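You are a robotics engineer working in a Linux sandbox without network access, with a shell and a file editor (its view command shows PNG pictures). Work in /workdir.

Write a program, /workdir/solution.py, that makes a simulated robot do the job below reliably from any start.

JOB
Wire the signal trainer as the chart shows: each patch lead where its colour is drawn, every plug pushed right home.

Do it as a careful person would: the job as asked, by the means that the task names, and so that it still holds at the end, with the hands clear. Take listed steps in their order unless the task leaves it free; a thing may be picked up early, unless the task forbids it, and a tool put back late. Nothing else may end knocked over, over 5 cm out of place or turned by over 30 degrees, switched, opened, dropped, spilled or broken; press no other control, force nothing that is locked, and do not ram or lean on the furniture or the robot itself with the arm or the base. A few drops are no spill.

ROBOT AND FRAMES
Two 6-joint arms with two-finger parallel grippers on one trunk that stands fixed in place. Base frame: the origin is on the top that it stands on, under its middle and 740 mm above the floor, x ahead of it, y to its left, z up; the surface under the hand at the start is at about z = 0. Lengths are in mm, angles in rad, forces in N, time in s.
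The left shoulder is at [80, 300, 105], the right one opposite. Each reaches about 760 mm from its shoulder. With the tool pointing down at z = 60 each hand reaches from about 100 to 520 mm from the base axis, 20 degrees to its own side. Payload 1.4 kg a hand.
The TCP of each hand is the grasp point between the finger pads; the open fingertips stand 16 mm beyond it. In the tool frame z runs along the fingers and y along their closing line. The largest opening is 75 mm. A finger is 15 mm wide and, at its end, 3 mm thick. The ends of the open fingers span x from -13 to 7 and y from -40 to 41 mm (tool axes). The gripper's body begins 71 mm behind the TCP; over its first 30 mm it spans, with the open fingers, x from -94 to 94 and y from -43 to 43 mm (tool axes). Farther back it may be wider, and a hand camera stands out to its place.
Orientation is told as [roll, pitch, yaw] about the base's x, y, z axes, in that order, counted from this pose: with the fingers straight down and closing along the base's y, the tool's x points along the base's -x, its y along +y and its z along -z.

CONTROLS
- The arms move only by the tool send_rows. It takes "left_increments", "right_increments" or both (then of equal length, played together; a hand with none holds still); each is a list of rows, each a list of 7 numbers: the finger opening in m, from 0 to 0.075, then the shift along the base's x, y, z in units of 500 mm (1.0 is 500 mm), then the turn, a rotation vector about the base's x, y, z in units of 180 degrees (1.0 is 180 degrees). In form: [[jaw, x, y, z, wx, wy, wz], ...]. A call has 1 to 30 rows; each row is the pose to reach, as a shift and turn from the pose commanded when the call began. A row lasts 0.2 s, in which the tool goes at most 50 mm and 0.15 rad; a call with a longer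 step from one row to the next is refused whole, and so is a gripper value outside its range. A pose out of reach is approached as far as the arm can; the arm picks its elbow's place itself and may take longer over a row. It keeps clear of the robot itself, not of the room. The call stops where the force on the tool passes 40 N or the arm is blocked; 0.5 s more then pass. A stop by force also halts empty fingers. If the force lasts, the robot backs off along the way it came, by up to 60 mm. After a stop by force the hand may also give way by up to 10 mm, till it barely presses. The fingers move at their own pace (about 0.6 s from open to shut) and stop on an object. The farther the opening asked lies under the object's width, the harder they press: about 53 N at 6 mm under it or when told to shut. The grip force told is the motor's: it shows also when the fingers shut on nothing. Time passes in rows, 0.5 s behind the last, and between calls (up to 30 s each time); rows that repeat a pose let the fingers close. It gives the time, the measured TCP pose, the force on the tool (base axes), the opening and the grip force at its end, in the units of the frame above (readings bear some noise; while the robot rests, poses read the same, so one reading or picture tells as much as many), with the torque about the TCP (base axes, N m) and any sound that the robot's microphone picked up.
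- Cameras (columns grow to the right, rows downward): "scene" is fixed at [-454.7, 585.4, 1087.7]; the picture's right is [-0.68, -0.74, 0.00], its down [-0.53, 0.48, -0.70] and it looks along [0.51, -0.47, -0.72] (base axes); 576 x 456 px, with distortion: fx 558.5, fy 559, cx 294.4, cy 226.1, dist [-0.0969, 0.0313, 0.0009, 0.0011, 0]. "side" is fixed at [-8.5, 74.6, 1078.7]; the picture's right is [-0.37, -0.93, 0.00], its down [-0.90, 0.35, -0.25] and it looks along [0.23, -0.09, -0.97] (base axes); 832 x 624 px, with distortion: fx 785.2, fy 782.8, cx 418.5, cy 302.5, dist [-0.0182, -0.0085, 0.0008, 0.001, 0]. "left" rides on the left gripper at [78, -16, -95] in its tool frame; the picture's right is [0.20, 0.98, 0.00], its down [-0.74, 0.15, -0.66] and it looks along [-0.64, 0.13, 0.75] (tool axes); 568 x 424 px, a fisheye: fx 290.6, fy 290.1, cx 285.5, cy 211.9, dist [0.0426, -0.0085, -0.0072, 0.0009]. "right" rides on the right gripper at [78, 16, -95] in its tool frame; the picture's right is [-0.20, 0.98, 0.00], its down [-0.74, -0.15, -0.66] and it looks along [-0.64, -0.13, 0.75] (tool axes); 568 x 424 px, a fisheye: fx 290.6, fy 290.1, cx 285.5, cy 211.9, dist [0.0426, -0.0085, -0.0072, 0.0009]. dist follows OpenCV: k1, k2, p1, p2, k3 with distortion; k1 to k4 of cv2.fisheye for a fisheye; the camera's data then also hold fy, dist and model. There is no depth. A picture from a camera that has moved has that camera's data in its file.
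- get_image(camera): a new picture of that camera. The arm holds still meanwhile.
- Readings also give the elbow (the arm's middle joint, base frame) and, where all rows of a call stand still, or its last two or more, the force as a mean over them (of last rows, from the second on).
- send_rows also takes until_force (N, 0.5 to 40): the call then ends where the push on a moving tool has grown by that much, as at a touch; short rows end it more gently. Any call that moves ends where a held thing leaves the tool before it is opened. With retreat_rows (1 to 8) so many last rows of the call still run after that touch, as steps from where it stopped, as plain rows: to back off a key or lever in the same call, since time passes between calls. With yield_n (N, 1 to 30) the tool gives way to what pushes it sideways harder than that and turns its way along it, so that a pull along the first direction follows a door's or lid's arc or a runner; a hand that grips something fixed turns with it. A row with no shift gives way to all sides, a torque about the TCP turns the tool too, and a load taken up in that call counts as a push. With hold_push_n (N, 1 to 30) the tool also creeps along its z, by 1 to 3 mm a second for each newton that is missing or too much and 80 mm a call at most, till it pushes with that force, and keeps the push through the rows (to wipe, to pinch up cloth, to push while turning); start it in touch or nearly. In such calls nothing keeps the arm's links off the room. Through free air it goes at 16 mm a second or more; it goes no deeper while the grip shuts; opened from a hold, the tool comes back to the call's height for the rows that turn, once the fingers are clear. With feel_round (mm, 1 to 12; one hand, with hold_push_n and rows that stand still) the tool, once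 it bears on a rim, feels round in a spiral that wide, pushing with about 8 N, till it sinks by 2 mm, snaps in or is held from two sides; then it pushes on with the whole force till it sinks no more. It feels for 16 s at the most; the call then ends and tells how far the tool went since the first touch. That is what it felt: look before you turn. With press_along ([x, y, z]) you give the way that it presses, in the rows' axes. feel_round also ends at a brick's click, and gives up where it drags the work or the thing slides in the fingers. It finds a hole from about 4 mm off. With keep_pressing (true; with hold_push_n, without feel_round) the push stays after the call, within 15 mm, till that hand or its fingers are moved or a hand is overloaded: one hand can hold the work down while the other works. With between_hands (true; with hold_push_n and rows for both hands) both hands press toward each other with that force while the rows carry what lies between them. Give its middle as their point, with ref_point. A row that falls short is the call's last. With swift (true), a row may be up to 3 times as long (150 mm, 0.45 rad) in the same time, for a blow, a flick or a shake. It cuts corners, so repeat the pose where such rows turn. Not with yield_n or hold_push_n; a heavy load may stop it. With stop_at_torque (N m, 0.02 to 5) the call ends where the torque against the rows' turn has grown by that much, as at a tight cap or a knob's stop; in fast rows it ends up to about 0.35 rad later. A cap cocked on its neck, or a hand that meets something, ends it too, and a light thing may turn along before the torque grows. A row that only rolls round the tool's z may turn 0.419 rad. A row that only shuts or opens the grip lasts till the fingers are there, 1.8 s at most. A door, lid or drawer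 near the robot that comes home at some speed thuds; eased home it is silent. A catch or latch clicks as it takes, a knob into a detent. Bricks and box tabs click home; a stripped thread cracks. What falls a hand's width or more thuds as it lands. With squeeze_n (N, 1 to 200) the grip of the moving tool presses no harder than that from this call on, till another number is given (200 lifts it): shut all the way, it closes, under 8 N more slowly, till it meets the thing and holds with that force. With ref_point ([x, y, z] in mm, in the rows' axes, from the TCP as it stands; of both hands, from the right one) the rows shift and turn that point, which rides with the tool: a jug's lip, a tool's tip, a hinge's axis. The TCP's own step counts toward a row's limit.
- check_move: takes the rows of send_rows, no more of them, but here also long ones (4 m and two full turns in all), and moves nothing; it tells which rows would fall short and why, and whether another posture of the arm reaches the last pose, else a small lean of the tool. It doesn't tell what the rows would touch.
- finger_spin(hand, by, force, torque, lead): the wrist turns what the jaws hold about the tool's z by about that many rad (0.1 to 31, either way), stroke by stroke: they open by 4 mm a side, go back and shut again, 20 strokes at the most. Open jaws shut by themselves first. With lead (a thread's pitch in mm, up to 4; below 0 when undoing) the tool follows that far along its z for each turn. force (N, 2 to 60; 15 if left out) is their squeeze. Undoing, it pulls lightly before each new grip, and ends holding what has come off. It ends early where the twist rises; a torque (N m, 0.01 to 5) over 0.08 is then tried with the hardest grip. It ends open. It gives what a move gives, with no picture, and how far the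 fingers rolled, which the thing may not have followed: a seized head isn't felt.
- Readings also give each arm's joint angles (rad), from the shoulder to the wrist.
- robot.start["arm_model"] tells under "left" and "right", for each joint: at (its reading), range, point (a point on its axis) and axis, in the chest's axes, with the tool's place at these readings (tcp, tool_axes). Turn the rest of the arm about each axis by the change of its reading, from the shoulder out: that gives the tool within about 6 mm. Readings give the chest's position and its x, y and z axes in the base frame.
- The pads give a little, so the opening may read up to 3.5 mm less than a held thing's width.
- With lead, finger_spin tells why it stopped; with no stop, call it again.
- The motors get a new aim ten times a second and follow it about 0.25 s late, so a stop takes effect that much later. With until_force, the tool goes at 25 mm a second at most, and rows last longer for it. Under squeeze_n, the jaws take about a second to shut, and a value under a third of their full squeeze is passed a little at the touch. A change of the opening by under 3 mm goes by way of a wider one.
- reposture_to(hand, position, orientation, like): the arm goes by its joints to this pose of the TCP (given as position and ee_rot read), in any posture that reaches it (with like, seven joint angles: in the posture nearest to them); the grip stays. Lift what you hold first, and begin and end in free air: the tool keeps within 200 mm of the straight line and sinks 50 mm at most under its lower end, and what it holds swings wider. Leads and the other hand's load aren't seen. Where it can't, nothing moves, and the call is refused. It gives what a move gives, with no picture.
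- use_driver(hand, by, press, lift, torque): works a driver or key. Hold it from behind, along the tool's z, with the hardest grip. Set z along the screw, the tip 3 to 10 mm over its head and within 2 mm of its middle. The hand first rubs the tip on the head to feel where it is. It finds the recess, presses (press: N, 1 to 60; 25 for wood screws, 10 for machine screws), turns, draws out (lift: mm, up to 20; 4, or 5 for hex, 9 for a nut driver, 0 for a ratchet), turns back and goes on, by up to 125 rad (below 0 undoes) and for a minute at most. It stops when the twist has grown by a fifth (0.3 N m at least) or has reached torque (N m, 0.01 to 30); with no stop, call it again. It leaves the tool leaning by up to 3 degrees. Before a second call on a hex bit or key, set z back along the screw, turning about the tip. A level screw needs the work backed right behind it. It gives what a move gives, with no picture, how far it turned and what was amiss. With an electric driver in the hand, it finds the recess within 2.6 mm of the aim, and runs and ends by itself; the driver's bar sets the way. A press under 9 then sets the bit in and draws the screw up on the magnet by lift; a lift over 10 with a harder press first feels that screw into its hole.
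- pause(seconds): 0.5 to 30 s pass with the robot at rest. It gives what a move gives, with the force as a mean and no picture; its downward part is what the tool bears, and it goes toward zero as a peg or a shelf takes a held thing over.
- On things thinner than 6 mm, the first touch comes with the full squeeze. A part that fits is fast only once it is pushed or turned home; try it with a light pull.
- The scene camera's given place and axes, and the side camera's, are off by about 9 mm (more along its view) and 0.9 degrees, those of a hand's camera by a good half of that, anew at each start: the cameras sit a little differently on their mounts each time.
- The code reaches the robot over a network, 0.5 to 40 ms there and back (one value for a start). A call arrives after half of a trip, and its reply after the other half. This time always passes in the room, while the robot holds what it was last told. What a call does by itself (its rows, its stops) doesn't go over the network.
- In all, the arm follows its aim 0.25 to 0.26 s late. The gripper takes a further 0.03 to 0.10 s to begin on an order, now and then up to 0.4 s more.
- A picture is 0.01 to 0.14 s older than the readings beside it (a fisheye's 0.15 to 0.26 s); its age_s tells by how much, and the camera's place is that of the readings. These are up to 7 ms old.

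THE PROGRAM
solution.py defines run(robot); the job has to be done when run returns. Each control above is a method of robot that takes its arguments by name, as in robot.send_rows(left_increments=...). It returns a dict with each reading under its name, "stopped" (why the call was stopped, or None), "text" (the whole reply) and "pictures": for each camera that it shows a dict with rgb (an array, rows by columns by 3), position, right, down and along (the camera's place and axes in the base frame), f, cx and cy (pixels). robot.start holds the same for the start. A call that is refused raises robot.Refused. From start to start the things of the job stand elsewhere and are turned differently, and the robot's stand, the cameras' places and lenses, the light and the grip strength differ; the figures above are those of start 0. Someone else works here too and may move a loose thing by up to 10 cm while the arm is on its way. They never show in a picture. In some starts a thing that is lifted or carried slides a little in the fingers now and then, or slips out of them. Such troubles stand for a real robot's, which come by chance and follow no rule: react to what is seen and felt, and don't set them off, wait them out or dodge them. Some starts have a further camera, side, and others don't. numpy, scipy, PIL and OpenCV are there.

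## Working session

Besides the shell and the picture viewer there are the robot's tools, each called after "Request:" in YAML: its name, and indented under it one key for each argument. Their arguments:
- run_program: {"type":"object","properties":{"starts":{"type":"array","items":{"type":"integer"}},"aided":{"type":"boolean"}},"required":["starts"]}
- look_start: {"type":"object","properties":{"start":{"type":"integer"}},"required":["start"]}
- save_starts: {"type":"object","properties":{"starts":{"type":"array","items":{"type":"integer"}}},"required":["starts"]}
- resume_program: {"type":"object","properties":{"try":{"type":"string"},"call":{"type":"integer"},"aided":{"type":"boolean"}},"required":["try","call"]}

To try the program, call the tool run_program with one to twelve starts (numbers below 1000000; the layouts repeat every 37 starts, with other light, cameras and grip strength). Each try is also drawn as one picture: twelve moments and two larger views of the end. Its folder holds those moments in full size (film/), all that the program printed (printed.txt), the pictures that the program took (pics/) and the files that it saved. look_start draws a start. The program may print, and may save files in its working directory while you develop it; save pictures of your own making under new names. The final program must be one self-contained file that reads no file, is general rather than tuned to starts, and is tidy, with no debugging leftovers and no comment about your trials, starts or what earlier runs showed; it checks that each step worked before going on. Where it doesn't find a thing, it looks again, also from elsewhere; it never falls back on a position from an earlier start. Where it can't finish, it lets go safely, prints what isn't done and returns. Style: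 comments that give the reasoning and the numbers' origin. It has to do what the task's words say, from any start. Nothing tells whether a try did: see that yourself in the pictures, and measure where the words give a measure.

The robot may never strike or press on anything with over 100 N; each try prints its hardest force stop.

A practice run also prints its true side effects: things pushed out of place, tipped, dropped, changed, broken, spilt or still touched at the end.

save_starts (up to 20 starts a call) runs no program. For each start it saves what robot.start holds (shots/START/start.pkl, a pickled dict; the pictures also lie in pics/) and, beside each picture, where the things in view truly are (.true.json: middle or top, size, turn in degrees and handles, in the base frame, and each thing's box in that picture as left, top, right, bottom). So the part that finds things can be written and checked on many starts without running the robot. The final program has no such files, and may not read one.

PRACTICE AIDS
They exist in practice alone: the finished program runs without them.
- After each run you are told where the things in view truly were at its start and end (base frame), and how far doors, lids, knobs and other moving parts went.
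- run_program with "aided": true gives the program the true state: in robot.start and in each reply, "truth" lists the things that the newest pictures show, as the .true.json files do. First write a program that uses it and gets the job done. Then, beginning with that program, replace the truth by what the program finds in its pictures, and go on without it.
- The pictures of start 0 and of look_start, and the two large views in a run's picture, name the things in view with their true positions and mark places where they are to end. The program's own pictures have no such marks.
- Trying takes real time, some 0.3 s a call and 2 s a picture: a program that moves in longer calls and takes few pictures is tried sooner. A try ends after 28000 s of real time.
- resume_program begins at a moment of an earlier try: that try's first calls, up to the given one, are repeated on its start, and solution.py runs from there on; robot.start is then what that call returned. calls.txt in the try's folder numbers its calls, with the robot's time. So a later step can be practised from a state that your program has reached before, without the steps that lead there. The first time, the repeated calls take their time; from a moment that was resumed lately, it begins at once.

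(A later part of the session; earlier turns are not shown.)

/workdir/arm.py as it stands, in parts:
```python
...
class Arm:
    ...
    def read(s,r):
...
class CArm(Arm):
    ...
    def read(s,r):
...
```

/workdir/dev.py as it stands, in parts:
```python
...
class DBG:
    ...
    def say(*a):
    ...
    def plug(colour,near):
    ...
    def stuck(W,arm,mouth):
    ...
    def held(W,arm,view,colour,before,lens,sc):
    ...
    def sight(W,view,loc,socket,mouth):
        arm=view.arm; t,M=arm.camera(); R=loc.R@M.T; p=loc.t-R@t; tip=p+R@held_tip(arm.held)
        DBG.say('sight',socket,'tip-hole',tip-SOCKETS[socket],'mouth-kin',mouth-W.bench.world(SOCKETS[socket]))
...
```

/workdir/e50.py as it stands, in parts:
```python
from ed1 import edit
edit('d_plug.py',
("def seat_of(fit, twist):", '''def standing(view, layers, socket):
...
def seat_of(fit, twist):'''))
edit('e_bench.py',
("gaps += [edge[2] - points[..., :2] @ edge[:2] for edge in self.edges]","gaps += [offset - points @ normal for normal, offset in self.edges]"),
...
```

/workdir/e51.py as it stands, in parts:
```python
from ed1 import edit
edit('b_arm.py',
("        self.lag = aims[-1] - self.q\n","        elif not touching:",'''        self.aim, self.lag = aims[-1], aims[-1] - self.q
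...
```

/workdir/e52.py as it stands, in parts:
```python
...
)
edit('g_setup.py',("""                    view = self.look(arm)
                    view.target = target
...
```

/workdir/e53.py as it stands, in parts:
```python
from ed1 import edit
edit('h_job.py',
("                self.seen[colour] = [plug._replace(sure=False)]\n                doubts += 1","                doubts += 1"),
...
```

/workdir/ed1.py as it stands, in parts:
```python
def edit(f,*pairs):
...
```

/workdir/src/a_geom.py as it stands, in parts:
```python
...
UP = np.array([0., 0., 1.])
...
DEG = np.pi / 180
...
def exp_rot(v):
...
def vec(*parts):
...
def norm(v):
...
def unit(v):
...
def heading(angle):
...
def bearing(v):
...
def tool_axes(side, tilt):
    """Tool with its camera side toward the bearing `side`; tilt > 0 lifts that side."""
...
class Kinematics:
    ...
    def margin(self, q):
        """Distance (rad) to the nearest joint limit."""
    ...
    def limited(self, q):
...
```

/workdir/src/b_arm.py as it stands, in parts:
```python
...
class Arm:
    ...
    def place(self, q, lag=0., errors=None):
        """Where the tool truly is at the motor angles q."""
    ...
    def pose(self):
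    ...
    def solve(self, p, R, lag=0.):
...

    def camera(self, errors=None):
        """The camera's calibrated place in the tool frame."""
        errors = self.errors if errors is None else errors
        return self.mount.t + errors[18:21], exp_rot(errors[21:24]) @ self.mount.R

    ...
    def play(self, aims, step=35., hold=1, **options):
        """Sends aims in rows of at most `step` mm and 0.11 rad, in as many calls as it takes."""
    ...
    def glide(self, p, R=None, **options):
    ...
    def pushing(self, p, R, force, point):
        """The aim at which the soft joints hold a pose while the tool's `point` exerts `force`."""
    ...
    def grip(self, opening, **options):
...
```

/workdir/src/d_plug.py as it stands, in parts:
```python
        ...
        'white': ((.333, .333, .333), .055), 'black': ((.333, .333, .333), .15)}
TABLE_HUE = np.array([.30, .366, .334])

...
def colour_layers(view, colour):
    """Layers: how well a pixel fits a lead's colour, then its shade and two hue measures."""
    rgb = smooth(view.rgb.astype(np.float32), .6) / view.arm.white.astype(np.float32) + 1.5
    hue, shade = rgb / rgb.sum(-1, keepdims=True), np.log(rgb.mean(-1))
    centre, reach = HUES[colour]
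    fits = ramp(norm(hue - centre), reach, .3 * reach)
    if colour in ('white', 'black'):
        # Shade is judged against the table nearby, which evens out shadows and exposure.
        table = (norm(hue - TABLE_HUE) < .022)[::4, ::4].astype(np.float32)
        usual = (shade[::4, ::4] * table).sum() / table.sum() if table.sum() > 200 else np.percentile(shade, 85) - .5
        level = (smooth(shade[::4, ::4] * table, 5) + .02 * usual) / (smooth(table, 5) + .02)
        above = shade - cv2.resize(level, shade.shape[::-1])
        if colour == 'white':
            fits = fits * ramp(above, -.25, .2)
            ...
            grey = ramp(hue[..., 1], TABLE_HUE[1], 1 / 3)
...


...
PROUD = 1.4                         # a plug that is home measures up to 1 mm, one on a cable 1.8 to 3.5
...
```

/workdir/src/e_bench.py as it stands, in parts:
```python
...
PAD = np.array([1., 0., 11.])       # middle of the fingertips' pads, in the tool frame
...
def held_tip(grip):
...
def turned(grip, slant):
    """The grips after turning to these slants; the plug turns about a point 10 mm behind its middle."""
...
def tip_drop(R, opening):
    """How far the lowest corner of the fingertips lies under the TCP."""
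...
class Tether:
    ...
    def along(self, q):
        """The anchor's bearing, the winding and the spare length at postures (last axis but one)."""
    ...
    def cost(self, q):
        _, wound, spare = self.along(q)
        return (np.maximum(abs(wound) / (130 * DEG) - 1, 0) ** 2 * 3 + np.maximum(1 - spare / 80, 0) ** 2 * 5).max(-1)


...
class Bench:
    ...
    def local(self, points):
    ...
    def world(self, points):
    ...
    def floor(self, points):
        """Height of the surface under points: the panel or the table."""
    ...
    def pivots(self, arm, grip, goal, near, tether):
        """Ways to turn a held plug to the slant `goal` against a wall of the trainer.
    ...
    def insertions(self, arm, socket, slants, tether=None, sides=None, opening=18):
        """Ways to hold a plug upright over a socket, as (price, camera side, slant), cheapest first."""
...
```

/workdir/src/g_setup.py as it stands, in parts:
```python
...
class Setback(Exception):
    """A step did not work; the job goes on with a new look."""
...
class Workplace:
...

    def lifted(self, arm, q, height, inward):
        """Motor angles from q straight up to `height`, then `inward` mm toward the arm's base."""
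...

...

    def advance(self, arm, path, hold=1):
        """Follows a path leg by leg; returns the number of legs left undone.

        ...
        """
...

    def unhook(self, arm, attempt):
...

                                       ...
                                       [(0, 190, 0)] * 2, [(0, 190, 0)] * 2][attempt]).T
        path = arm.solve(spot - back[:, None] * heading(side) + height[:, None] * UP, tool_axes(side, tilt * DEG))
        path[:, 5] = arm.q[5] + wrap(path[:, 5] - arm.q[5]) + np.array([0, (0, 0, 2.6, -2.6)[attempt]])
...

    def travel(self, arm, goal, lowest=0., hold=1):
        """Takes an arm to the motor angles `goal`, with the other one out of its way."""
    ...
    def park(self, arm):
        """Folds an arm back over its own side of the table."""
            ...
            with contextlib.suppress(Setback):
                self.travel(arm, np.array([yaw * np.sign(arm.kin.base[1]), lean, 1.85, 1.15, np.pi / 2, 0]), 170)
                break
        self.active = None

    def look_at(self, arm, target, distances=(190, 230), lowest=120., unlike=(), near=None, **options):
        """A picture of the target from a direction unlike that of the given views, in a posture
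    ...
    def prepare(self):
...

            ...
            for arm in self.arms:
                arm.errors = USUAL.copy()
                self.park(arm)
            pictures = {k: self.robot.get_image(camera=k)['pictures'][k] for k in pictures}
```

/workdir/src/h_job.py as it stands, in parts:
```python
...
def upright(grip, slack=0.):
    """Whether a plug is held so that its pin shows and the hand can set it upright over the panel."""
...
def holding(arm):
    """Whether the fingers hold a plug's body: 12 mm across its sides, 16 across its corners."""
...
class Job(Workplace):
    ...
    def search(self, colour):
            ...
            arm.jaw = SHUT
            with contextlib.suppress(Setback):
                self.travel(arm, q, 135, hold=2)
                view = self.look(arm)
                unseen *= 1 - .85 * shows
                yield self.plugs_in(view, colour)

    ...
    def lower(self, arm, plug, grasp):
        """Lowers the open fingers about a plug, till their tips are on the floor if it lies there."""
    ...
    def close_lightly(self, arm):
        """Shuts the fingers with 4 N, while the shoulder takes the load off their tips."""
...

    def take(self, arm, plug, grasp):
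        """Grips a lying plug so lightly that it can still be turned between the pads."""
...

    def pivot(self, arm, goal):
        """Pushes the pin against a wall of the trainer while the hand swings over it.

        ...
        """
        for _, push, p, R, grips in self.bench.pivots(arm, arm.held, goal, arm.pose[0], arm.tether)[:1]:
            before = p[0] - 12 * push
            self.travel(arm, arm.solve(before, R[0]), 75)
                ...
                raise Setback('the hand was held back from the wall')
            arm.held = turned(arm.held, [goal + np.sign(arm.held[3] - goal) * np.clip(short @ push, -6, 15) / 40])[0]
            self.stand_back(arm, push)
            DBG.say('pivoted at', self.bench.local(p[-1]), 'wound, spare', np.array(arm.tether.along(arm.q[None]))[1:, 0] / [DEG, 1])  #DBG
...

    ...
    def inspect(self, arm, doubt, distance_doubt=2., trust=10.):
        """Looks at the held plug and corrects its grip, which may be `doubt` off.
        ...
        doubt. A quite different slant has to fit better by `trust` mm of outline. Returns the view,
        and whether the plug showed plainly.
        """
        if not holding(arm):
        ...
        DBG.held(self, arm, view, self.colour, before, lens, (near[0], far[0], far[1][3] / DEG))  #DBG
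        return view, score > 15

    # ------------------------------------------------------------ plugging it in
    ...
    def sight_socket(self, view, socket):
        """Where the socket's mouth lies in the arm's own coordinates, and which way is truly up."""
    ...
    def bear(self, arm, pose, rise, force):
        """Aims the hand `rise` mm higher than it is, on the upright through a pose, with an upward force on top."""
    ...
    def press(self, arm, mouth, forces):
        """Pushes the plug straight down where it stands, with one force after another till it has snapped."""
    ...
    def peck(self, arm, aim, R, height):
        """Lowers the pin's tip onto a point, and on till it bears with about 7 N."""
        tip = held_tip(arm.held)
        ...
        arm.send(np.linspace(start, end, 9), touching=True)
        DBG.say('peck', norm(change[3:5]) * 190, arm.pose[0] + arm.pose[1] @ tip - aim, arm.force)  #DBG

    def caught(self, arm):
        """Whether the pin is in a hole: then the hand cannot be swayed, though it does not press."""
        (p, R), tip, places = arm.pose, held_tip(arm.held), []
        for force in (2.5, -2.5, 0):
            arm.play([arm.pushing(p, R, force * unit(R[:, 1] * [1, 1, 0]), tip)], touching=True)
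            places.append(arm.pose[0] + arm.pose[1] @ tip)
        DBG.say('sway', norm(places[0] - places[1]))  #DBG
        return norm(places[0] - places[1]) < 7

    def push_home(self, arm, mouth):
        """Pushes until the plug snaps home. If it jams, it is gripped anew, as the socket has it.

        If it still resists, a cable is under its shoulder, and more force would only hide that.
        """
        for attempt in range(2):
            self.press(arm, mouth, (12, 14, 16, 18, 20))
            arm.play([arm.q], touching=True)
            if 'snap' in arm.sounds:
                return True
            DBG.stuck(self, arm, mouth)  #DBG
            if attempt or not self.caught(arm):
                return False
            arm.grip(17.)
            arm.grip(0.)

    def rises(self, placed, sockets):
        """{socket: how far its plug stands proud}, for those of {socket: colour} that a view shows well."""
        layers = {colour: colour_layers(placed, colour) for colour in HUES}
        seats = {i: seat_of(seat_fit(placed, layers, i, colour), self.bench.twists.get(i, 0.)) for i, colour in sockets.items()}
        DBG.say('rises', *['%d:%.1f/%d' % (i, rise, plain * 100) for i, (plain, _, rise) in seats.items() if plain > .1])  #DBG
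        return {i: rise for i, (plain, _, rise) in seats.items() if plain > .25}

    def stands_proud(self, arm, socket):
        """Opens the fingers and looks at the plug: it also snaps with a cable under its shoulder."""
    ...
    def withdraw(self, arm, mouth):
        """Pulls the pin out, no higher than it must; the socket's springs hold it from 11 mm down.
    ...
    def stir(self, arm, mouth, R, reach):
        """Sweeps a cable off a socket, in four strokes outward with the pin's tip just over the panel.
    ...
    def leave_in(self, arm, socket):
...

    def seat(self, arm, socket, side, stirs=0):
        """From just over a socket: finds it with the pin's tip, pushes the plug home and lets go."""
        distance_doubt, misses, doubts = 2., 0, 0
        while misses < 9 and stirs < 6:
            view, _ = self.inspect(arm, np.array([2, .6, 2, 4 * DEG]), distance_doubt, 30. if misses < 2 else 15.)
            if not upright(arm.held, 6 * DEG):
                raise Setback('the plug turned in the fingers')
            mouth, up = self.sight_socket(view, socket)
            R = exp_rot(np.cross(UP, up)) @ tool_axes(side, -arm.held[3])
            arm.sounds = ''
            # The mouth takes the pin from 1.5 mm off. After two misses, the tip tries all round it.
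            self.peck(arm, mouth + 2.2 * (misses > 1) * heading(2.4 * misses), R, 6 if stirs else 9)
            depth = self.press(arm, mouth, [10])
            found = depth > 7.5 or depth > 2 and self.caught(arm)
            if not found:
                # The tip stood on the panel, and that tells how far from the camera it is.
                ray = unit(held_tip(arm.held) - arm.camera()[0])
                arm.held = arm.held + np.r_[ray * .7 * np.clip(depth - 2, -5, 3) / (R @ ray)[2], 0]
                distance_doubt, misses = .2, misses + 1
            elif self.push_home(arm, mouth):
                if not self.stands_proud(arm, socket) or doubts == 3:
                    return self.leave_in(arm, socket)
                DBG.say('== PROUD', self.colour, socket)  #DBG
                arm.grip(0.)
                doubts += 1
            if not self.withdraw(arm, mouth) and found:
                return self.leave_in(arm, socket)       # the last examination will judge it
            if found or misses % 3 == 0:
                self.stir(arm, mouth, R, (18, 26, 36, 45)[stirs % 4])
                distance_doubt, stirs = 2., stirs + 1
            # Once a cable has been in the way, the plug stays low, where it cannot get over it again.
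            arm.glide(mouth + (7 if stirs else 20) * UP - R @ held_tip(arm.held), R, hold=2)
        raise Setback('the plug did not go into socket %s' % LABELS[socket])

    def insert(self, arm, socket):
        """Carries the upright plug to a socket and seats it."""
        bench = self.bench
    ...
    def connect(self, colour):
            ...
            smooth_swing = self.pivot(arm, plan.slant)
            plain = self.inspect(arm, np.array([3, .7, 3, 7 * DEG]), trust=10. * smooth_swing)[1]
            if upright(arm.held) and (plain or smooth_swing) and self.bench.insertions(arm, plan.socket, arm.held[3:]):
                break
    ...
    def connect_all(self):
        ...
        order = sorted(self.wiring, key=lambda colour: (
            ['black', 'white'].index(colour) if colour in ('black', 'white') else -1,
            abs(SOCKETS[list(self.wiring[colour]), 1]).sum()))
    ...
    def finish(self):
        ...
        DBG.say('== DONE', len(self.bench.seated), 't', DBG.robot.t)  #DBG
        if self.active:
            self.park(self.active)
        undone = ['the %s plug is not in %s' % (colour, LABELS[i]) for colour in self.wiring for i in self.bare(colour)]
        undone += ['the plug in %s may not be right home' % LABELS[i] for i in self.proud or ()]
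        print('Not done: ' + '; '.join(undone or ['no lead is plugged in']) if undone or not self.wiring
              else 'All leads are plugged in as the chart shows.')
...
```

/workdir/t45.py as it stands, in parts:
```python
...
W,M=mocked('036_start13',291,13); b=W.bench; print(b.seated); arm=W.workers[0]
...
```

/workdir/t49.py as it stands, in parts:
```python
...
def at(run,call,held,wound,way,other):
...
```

```bash
cd /workdir && cat ed1.py && cat > e54.py <<'E'
from ed1 import edit
edit('b_arm.py',
("    def camera(self, errors=None):",'''    def reach(self, p, R):
        """Motor angles for these places of the TCP. High up the wrist cannot keep the tool's tilt,
        which then gives way about the fingertips, no more than it must."""
        axis = np.cross(heading(bearing(p - self.kin.base)), UP)
        q = self.solve(p[:, None], exp_rot(np.arange(0, 76, 3)[:, None] * DEG * axis[:, None]) @ R[..., None, :, :])
        return self.kin.limited(q[np.arange(len(p)), (q[..., 3] < self.kin.range[3, 1] - .04).argmax(1)])

    def camera(self, errors=None):'''))
edit('g_setup.py',
("    def lifted(","    def advance(",'''    def lifted(self, arm, q, height):
        """Motor angles from q straight up to `height`."""
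        p, R = arm.place(q)
        rise = max(height - p[2], 0)
        return np.vstack([q, arm.reach(p + np.linspace(0, rise, int(rise / 20) + 2)[1:, None] * UP, R)][:2 if rise else 1])

    def way(self, arm, goal, lowest):
        """Motor angles up, across and down to `goal`, on the lowest way that is clear.

        The joints swing the hand out toward the chart, so the way across may have to be bent inward.
        """
        heights, ways = (0, 110, 140, 170, 210), []
        line = np.linspace(arm.pose[0], arm.place(goal)[0], 12)
        if norm(line[-1] - line[0]) > 50 and self.bench.floor(line).any():
            # The empty hand goes over the cables' arches; a held lead would drag its other end along.
            heights = (165, 210, 135) if self.bench.seated and arm.jaw else (135, 170, 210)
        for height, inward in sorted(itertools.product(heights, (0, 40, 80, 140)),
                                     key=lambda way: heights.index(way[0]) + way[1] / 50):
            up, down = (self.lifted(arm, q, max(height, lowest)) for q in (arm.q, goal))
            across = np.linspace(up[-1], down[-1], 25)[1:-1]
            if inward:
                (p, R), bow = arm.place(across), np.sin(np.arange(1, 24) * np.pi / 24) ** .6
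                across = arm.reach(p - inward * bow[:, None] * heading(bearing(p - arm.kin.base)), R)
            path = np.vstack([up[-1], across, down[::-1]])      # straight up is always the way out
            room = self.bench.room(arm, path, max(arm.jaw, 12), 0., arm.held)
            spare = (room - np.minimum(12, np.linspace(room[0], room[-1], len(room)) - 3)).min()
            if arm.tether:
                spare = min(spare, arm.tether.along(np.vstack([up, path]))[2].min() / 3 - 3)
            ways.append((spare, np.vstack([up[1:], across[2::3] if inward else across[:0], down[::-1]])))
            if spare >= 0:
                DBG.say('travel', arm.hand, 'way', height, inward, 'to', self.bench.local(arm.place(goal)[0]))  #DBG
                return ways[-1][1]
        spare, path = max(ways, key=lambda way: way[0])
        DBG.say('travel', arm.hand, 'spare', round(spare), 'to', self.bench.local(arm.place(goal)[0]))  #DBG
        if spare < -10:
            raise Setback('no clear way for the %s arm' % arm.hand)
        return path

'''),
("        path = arm.solve(spot - back[:, None]","        path = arm.reach(spot - back[:, None]"),
('''                self.travel(arm, np.array([yaw * np.sign(arm.kin.base[1]), lean, 1.85, 1.15, np.pi / 2, 0]), 170)
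                break
        self.active = None
''','''                self.travel(arm, np.array([yaw * np.sign(arm.kin.base[1]), lean, 1.85, 1.15, np.pi / 2, 0]), 170)
                self.active = None
                return
        raise Setback('the %s arm does not come clear' % arm.hand)
'''))
edit('h_job.py',
("    def take(self","    def pivot(self",'''    def rolled(self, arm, plug, grasp):
        """Yields a grasp, then the same with the hand rolled by 22 degrees to either side, as far as there is room."""
        yield grasp
        axis, across = heading(plug.pose[3]), heading(plug.pose[3] + np.pi / 2)
        present = np.arctan(grasp.R[2, 1] / (grasp.R[:, 1] @ across))
        for roll in np.array([22, -22]) * DEG * (1 if np.sin(4 * plug.pose[5]) >= 0 else -1):
            R = exp_rot((roll - present) * axis) @ grasp.R
            p = grasp.p + (grasp.R - R) @ PAD * [1, 1, 0] + (tip_drop(R, 12) - tip_drop(grasp.R, 12)) * UP
            q = arm.solve(p, R)
            if abs(roll - present) > 8 * DEG and arm.kin.margin(q) > .02 and self.bench.room(arm, q, 22, plug.floor) > -2:
                arm.grip(22., squeeze_n=200)
                yield grasp._replace(p=p, R=R, opening=22.)

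    def take(self, arm, plug, grasp):
        """Grips a lying plug so lightly that it can still be turned between the pads.

        Its cable may hold it rolled; gripped by two edges it would slip out later.
        """
        self.seen[self.colour] = [other._replace(sure=False) for other in self.seen[self.colour] if other is not plug]
        for grasp in self.rolled(arm, plug, grasp):
            self.lower(arm, plug, grasp)
            self.close_lightly(arm)
            DBG.say('gripped', arm.pose[0] - grasp.p, arm.width, arm.squeeze)  #DBG
            if arm.width < 13.2:
                break
        if not 9.5 < arm.width < 13.2:
            raise Setback('the plug was not gripped by its sides')
        arm.held, self.taken = grasp.grip, grasp
        arm.glide(grasp.p + 30 * UP, grasp.R, hold=2)
        if arm.squeeze > 10 or not holding(arm):
            raise Setback('the plug was not gripped by its body')
        DBG.grip(self, arm)  #DBG

'''),
('''        for _, push, p, R, grips in self.bench.pivots(arm, arm.held, goal, arm.pose[0], arm.tether)[:1]:
''','''        way = np.sign(goal - arm.held[3])       # the plug ends about 4 degrees short of the hand's swing
        for _, push, p, R, grips in self.bench.pivots(arm, arm.held, goal + way * 3 * DEG, arm.pose[0], arm.tether)[:1]:
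'''),
('''            arm.held = turned(arm.held, [goal + np.sign(arm.held[3] - goal) * np.clip(short @ push, -6, 15) / 40])[0]
''','''            # Turned toward the camera, it also slides about 5 mm deeper in between the fingers.
            slide = 4.2 * max(goal - arm.held[3], 0)
            arm.held = turned(arm.held, [goal - way * np.clip(short @ push, -6, 15) / 40])[0] - [0, 0, slide, 0]
'''),
('''        and whether the plug showed plainly.
''','''        and how many mm of the plug's outline showed: about 45, or less if it is black or white.
'''),
("        return view, score > 15\n","        return view, score\n"),
("trust=10. * smooth_swing)[1]\n","trust=10. * smooth_swing)[1] > 15\n"),
('''        """Lowers the pin's tip onto a point, and on till it bears with about 7 N."""''','''        """Lowers the pin's tip onto a point, and on till it bears with about 7 N; returns its depth."""'''),
('''arm.pose[0] + arm.pose[1] @ tip - aim, arm.force)  #DBG
''','''arm.pose[0] + arm.pose[1] @ tip - aim, arm.force)  #DBG
        return self.depth(arm, aim)
'''),
("    def caught(self","    def rises(self",'''    def caught(self, arm):
        """Whether the pin is in a hole: then the hand cannot be swayed even when it has been raised a little."""
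        self.bear(arm, arm.pose, 5, 0)
        (p, R), tip, places = arm.pose, held_tip(arm.held), []
        for force in (2.5, -2.5, 0):
            arm.play([arm.pushing(p, R, force * unit(R[:, 1] * [1, 1, 0]), tip)], touching=True)
            places.append(arm.pose[0] + arm.pose[1] @ tip)
        DBG.say('sway', norm(places[0] - places[1]))  #DBG
        return norm(places[0] - places[1]) < 8

    def push_home(self, arm, mouth):
        """Pushes until the plug snaps home; returns whether its pin is in the socket at all.

        If it jams, it is gripped anew, as the socket has it. If it still resists, a cable is under
        its shoulder, and more force would only hide that.
        """
        for attempt in range(2):
            depth = self.press(arm, mouth, (12, 14, 16, 18, 20))
            arm.play([arm.q], touching=True)
            if 'snap' in arm.sounds:
                return True
            DBG.stuck(self, arm, mouth)  #DBG
            # The arm gives 4 mm at this force; the socket's springs begin 11 mm down.
            inside = depth > 11 and (attempt or self.caught(arm))
            if depth > 25 or depth > 17 and not inside:
                self.withdraw(arm, mouth)
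                raise Setback('the plug gave way in the fingers')
            if attempt or not inside or 'snap' in arm.sounds:
                return inside
            arm.grip(17.)
            arm.grip(0.)

'''),
("    def seat(self","    def insert(self",'''    def seat(self, arm, socket, side, stirs=0):
        """From just over a socket: finds it with the pin's tip, pushes the plug home and lets go."""
        distance_doubt, misses, doubts = 2., 0, 0
        while misses < 9 and stirs < 6:
            view, outline = self.inspect(arm, np.array([2, .6, 2, 4 * DEG]), distance_doubt, 30. if misses < 2 else 20.)
            if not upright(arm.held, 6 * DEG) or outline < 4 and self.colour not in GREYS:
                raise Setback('the plug turned in the fingers')
            mouth, up = self.sight_socket(view, socket)
            R = exp_rot(np.cross(UP, up)) @ tool_axes(side, -arm.held[3])
            arm.sounds = ''
            # The mouth takes the pin from 1.5 mm off. After two misses, the tip tries all round it.
            touch = self.peck(arm, mouth + 2.2 * (misses > 1) * heading(2.4 * misses), R, 6 if stirs else 9)
            # On the panel the tip sinks by no more than 1.5 mm under the firmer push.
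            inside = self.press(arm, mouth, [10]) > min(touch + 2.5, 8) and self.push_home(arm, mouth)
            if 'snap' in arm.sounds:
                if not self.stands_proud(arm, socket) or doubts == 3:
                    return self.leave_in(arm, socket)
                DBG.say('== PROUD', self.colour, socket)  #DBG
                arm.grip(0.)
                inside, doubts = True, doubts + 1
            elif not inside:
                misses += 1
                if touch > -7:
                    # The tip stood on the panel, and that tells how far from the camera it is.
                    ray, distance_doubt = unit(held_tip(arm.held) - arm.camera()[0]), .2
                    arm.held = arm.held + np.r_[ray * np.clip(touch - 1, -5, 7) / (R @ ray)[2], 0]
            if not self.withdraw(arm, mouth) and inside:
                return self.leave_in(arm, socket)       # the last examination will judge it
            if inside or touch < -7 or misses % 3 == 0:
                self.stir(arm, mouth, R, (20, 30, 40)[stirs % 3])
                distance_doubt, stirs = 2., stirs + 1
            # Once a cable has been in the way, the plug stays low, where it cannot get over it again.
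            arm.glide(mouth + (7 if stirs else 20) * UP - R @ held_tip(arm.held), R, hold=2)
        raise Setback('the plug did not go into socket %s' % LABELS[socket])

'''),
('''        if self.active:
            self.park(self.active)
        undone = [''','''        with contextlib.suppress(Setback):
            if self.active:
                self.park(self.active)
        undone = ['''),
('''        print('Not done: \'''','''        undone += ['the %s hand is not clear' % arm.hand for arm in self.arms if arm is self.active]
        print('Not done: \''''),
("['black', 'white'].index(colour) if colour in ('black', 'white') else -1","GREYS.index(colour) if colour in GREYS else -1"))
edit('d_plug.py',("TABLE_HUE = ","GREYS = 'black', 'white'\nTABLE_HUE = "),("    if colour in ('white', 'black'):","    if colour in GREYS:"))
edit('e_bench.py',('''        return (np.maximum(abs(wound) / (130 * DEG) - 1, 0) ** 2 * 3 + np.maximum(1 - spare / 80, 0) ** 2 * 5).max(-1)''',
'''        # Wound by more than half a turn, a fixed cable pulls hard enough to turn the plug in the fingers.
        return (3 * np.maximum(abs(wound) / (130 * DEG) - 1, 0) ** 2 + 5 * np.maximum(1 - spare / 80, 0) ** 2
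                + self.fixed * np.maximum(abs(wound) - np.pi, 0) * 6).max(-1)'''))
E
python3 e54.py; head -24 src/a_geom.py; cat mock.py | head -50; cat t45.py
```

```text
def edit(f,*pairs):
    s=open('src/'+f).read()
    for p in pairs:
        if len(p)==2:
            assert s.count(p[0])==1,(f,s.count(p[0]),p[0][:70]); s=s.replace(*p)
        else:
            assert s.count(p[0])==1,(f,s.count(p[0]),p[0][:70]); a=s.index(p[0]); b=s.index(p[1],a) if p[1] else len(s); s=s[:a]+p[2]+s[b:]
    open('src/'+f,'w').write(s)
import collections
import contextlib
import copy

import cv2
import numpy as np
from scipy import ndimage
from scipy.optimize import least_squares
from scipy.spatial.transform import Rotation

UP = np.array([0., 0., 1.])
DOWN = np.diag([-1., 1., -1.])      # tool axes at roll = pitch = yaw = 0
DEG = np.pi / 180


# ---------------------------------------------------------------- geometry

def turn(axis, angle):
    """Rotation matrices about base axis 0, 1 or 2, for any array of angles."""
    angle = np.asarray(angle, float)
    i, j = (axis + 1) % 3, (axis + 2) % 3
    R = np.zeros(angle.shape + (3, 3))
    R[..., axis, axis] = 1
    R[..., i, i] = R[..., j, j] = np.cos(angle)
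from dev import *
import sys,tempfile
class Mock:
    class Refused(Exception): pass
    def __init__(s,W,start,pics):
        s.start=start; s.W=W; s.pics=pics; s.cmd={a.hand:a.kin.forward(a.q+a.lag) for a in W.arms}; s.q={a.hand:a.q.copy() for a in W.arms}; s.w={a.hand:24. for a in W.arms}; s.t=0; s.K={a.hand:a.kin for a in W.arms}; s.heard=''
    def reply(s):
        r=dict(stopped=None,text='',time=s.t,heard=s.heard)
        for h in s.q:
            p,R=s.K[h].forward(s.q[h]); r[h+'_position']=p; r[h+'_ee_rot']=Rotation.from_matrix(R@DOWN).as_euler('xyz'); r[h+'_width']=s.w[h]; r[h+'_force']=[0,0,0]; r[h+'_finger_force']=4
        return r
    def send_rows(s,**k):
        h='left' if 'left_increments' in k else 'right'; rows=np.array(k[h+'_increments']); p0,R0=s.cmd[h]; assert 1<=len(rows)<=30
        lp,lR=p0,R0
        for r in rows:
            p,R=p0+500*r[1:4],exp_rot(r[4:]*np.pi)@R0; assert norm(p-lp)<50 and norm(log_rot(R@lR.T))<.15,(norm(p-lp),norm(log_rot(R@lR.T))); lp,lR=p,R
            a=s.K[h].inverse(p,R); s.q[h]=np.clip(s.q[h],a-PLAY,a+PLAY)
        s.cmd[h]=p,R; s.w[h]=r[0]*1e3 if r[0]>0 else 11.5; s.t+=.2*len(rows)+.5
        return s.reply()
    def get_image(s,camera):
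        r=s.reply(); r['pictures']={camera:s.pics[camera]}; return r
def mocked(run,ck,start):
    W=load_ck(f'/workdir/runs/{run}/ck_{ck}.pkl'); st=pickle.load(open(f'/workdir/shots/{start}/start.pkl','rb'))
    pics=dict(st['pictures']); os.makedirs('/tmp/mock',exist_ok=True); os.chdir('/tmp/mock'); open('log.txt','w'); open('data.pkl','w')
    M=Mock(W,st,pics); W.robot=DBG.begin(M)
    for a in W.arms: a.robot=W.robot
    return W,M
from mock import *
W,M=mocked('036_start13',291,13); b=W.bench; print(b.seated); arm=W.workers[0]
import traceback
def T(name,f):
    t=time.time(); n=DBG.robot.n; t0=M.t
    try: r=f()
    except Setback as e: r=e
    print(name,repr(r)[:80],'calls',DBG.robot.n-n,'sim %.0f cpu %.1f'%(M.t-t0,time.time()-t))
W.colour='yellow'
T('locate',W.locate_trainer)
T('examine',lambda:W.examine({3:'yellow'})); b.seated[3]='yellow'
for k in range(4): T('unhook',lambda:W.unhook(arm,k))
M.heard='snap'
T('reseat',lambda:W.reseat(3)); T('recover',W.recover); b.seated.pop(3,None)
W.examine=lambda s:[]
T('rehang',lambda:W.rehang('yellow')); T('recover',W.recover)
W.colour='red'; T('connect',lambda:W.connect('red')); T('recover',W.recover); T('finish',W.finish)
```

```bash
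cd /workdir && cat > e55.py <<'E'
from ed1 import edit
edit('g_setup.py',
('''        rise = max(height - p[2], 0)
        return np.vstack([q, arm.reach(p + np.linspace(0, rise, int(rise / 20) + 2)[1:, None] * UP, R)][:2 if rise else 1])
''','''        return np.vstack([q, arm.reach(vec(p[0], p[1], np.arange(height, p[2] + 2, -20)[::-1]), R)])
'''),
('''                arm.errors = USUAL.copy()
                self.park(arm)
''','''                arm.errors = USUAL.copy()
                with contextlib.suppress(Setback):
                    self.park(arm)
'''))
edit('a_geom.py',("import copy\n","import copy\nimport itertools\n"))
s=open('dev.py').read()
s=s.replace("        arm=view.arm; t,M=arm.camera(); R=loc.R@M.T; p=loc.t-R@t; tip=p+R@held_tip(arm.held)","        arm=view.arm; t,M=arm.camera(); R=loc.R@M.T; p=loc.t-R@t; tip=p+R@(PAD if arm.held is None else held_tip(arm.held))")
open('dev.py','w').write(s)
E
python3 e55.py && python3 t45.py && cat > t52.py <<'E'
from t49 import *
for run,call,held,wound,way,other,socket in (('037_start5',297,[8.8,.5,20.1,17],138,-1,8,3),('037_start25',853,[7.1,-.3,14.8,13],155,-1,9,6)):
    W,arm=at(run,call,held,wound,way,other,); b=W.bench; DBG.say=lambda *a:print(*a)
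    for c,side,_ in b.insertions(arm,socket,arm.held[3:],arm.tether)[:2]:
        R=tool_axes(side,-arm.held[3]); p=b.world(SOCKETS[socket])+20*UP-R@held_tip(arm.held); goal=arm.solve(p,R)
        t=time.time(); path=W.way(arm,goal,140); print(time.time()-t, b.local(arm.place(path)[0]).round().T)
W,arm=at('037_start0',342,None,0,0,0); arm.jaw=28.; b=W.bench; b.seated[3]='yellow'
goal=arm.solve(b.world(vec(-216,108,58)),tool_axes(0,0)); path=W.way(arm,goal,0); print(b.local(arm.place(path)[0]).round().T,(path*100).round().T)
E
python3 t52.py
```

```text
{11: 'green', 2: 'green', 8: 'yellow', 3: 'yellow'}Traceback (most recent call last):
  File "/workdir/t45.py", line 10, in <module>
    T('locate',W.locate_trainer)
    ~^^^^^^^^^^^^^^^^^^^^^^^^^^^
  File "/workdir/t45.py", line 6, in T
    try: r=f()
           ~^^
  File "/workdir/dev.py", line 157, in g
    try: return f(self,*a)
                ~^^^^^^^^^
  File "/workdir/src/g_setup.py", line 177, in locate_trainer
    view = self.look_at(arm, bench.world(MIDDLE), (230, 270), 165, unlike=views)
  File "/workdir/src/g_setup.py", line 149, in look_at
    self.travel(arm, q[i], lowest, hold=2)
    ~~~~~~~~~~~^^^^^^^^^^^^^^^^^^^^^^^^^^^
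  File "/workdir/src/g_setup.py", line 120, in travel
    left = self.advance(arm, self.way(arm, goal, lowest), hold)
                             ~~~~~~~~^^^^^^^^^^^^^^^^^^^
  File "/workdir/src/g_setup.py", line 52, in way
    up, down = (self.lifted(arm, q, max(height, lowest)) for q in (arm.q, goal))
    ^^^^^^^^
  File "/workdir/src/g_setup.py", line 52, in <genexpr>
    up, down = (self.lifted(arm, q, max(height, lowest)) for q in (arm.q, goal))
                ~~~~~~~~~~~^^^^^^^^^^^^^^^^^^^^^^^^^^^^^
  File "/workdir/src/g_setup.py", line 38, in lifted
    return np.vstack([q, arm.reach(vec(p[0], p[1], np.arange(height, p[2] + 2, -20)[::-1]), R)])
                         ~~~~~~~~~^^^^^^^^^^^^^^^^^^^^^^^^^^^^^^^^^^^^^^^^^^^^^^^^^^^^^^^^^^^^
  File "/workdir/src/b_arm.py", line 73, in reach
    q = self.solve(p[:, None], exp_rot(np.arange(0, 76, 3)[:, None] * DEG * axis[:, None]) @ R[..., None, :, :])
                               ~~~~~~~^^^^^^^^^^^^^^^^^^^^^^^^^^^^^^^^^^^^^^^^^^^^^^^^^^^^
  File "/workdir/src/a_geom.py", line 32, in exp_rot
    return Rotation.from_rotvec(v).as_matrix()
           ~~~~~~~~~~~~~~~~~~~~^^^
  File "scipy/spatial/transform/_rotation.pyx", line 1280, in scipy.spatial.transform._rotation.Rotation.from_rotvec
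ValueError: Expected `rot_vec` to have shape (3,) or (N, 3), got (2, 26, 3)
python3.13: can't open file '/workdir/t52.py': [Errno 2] No such file or directory
```

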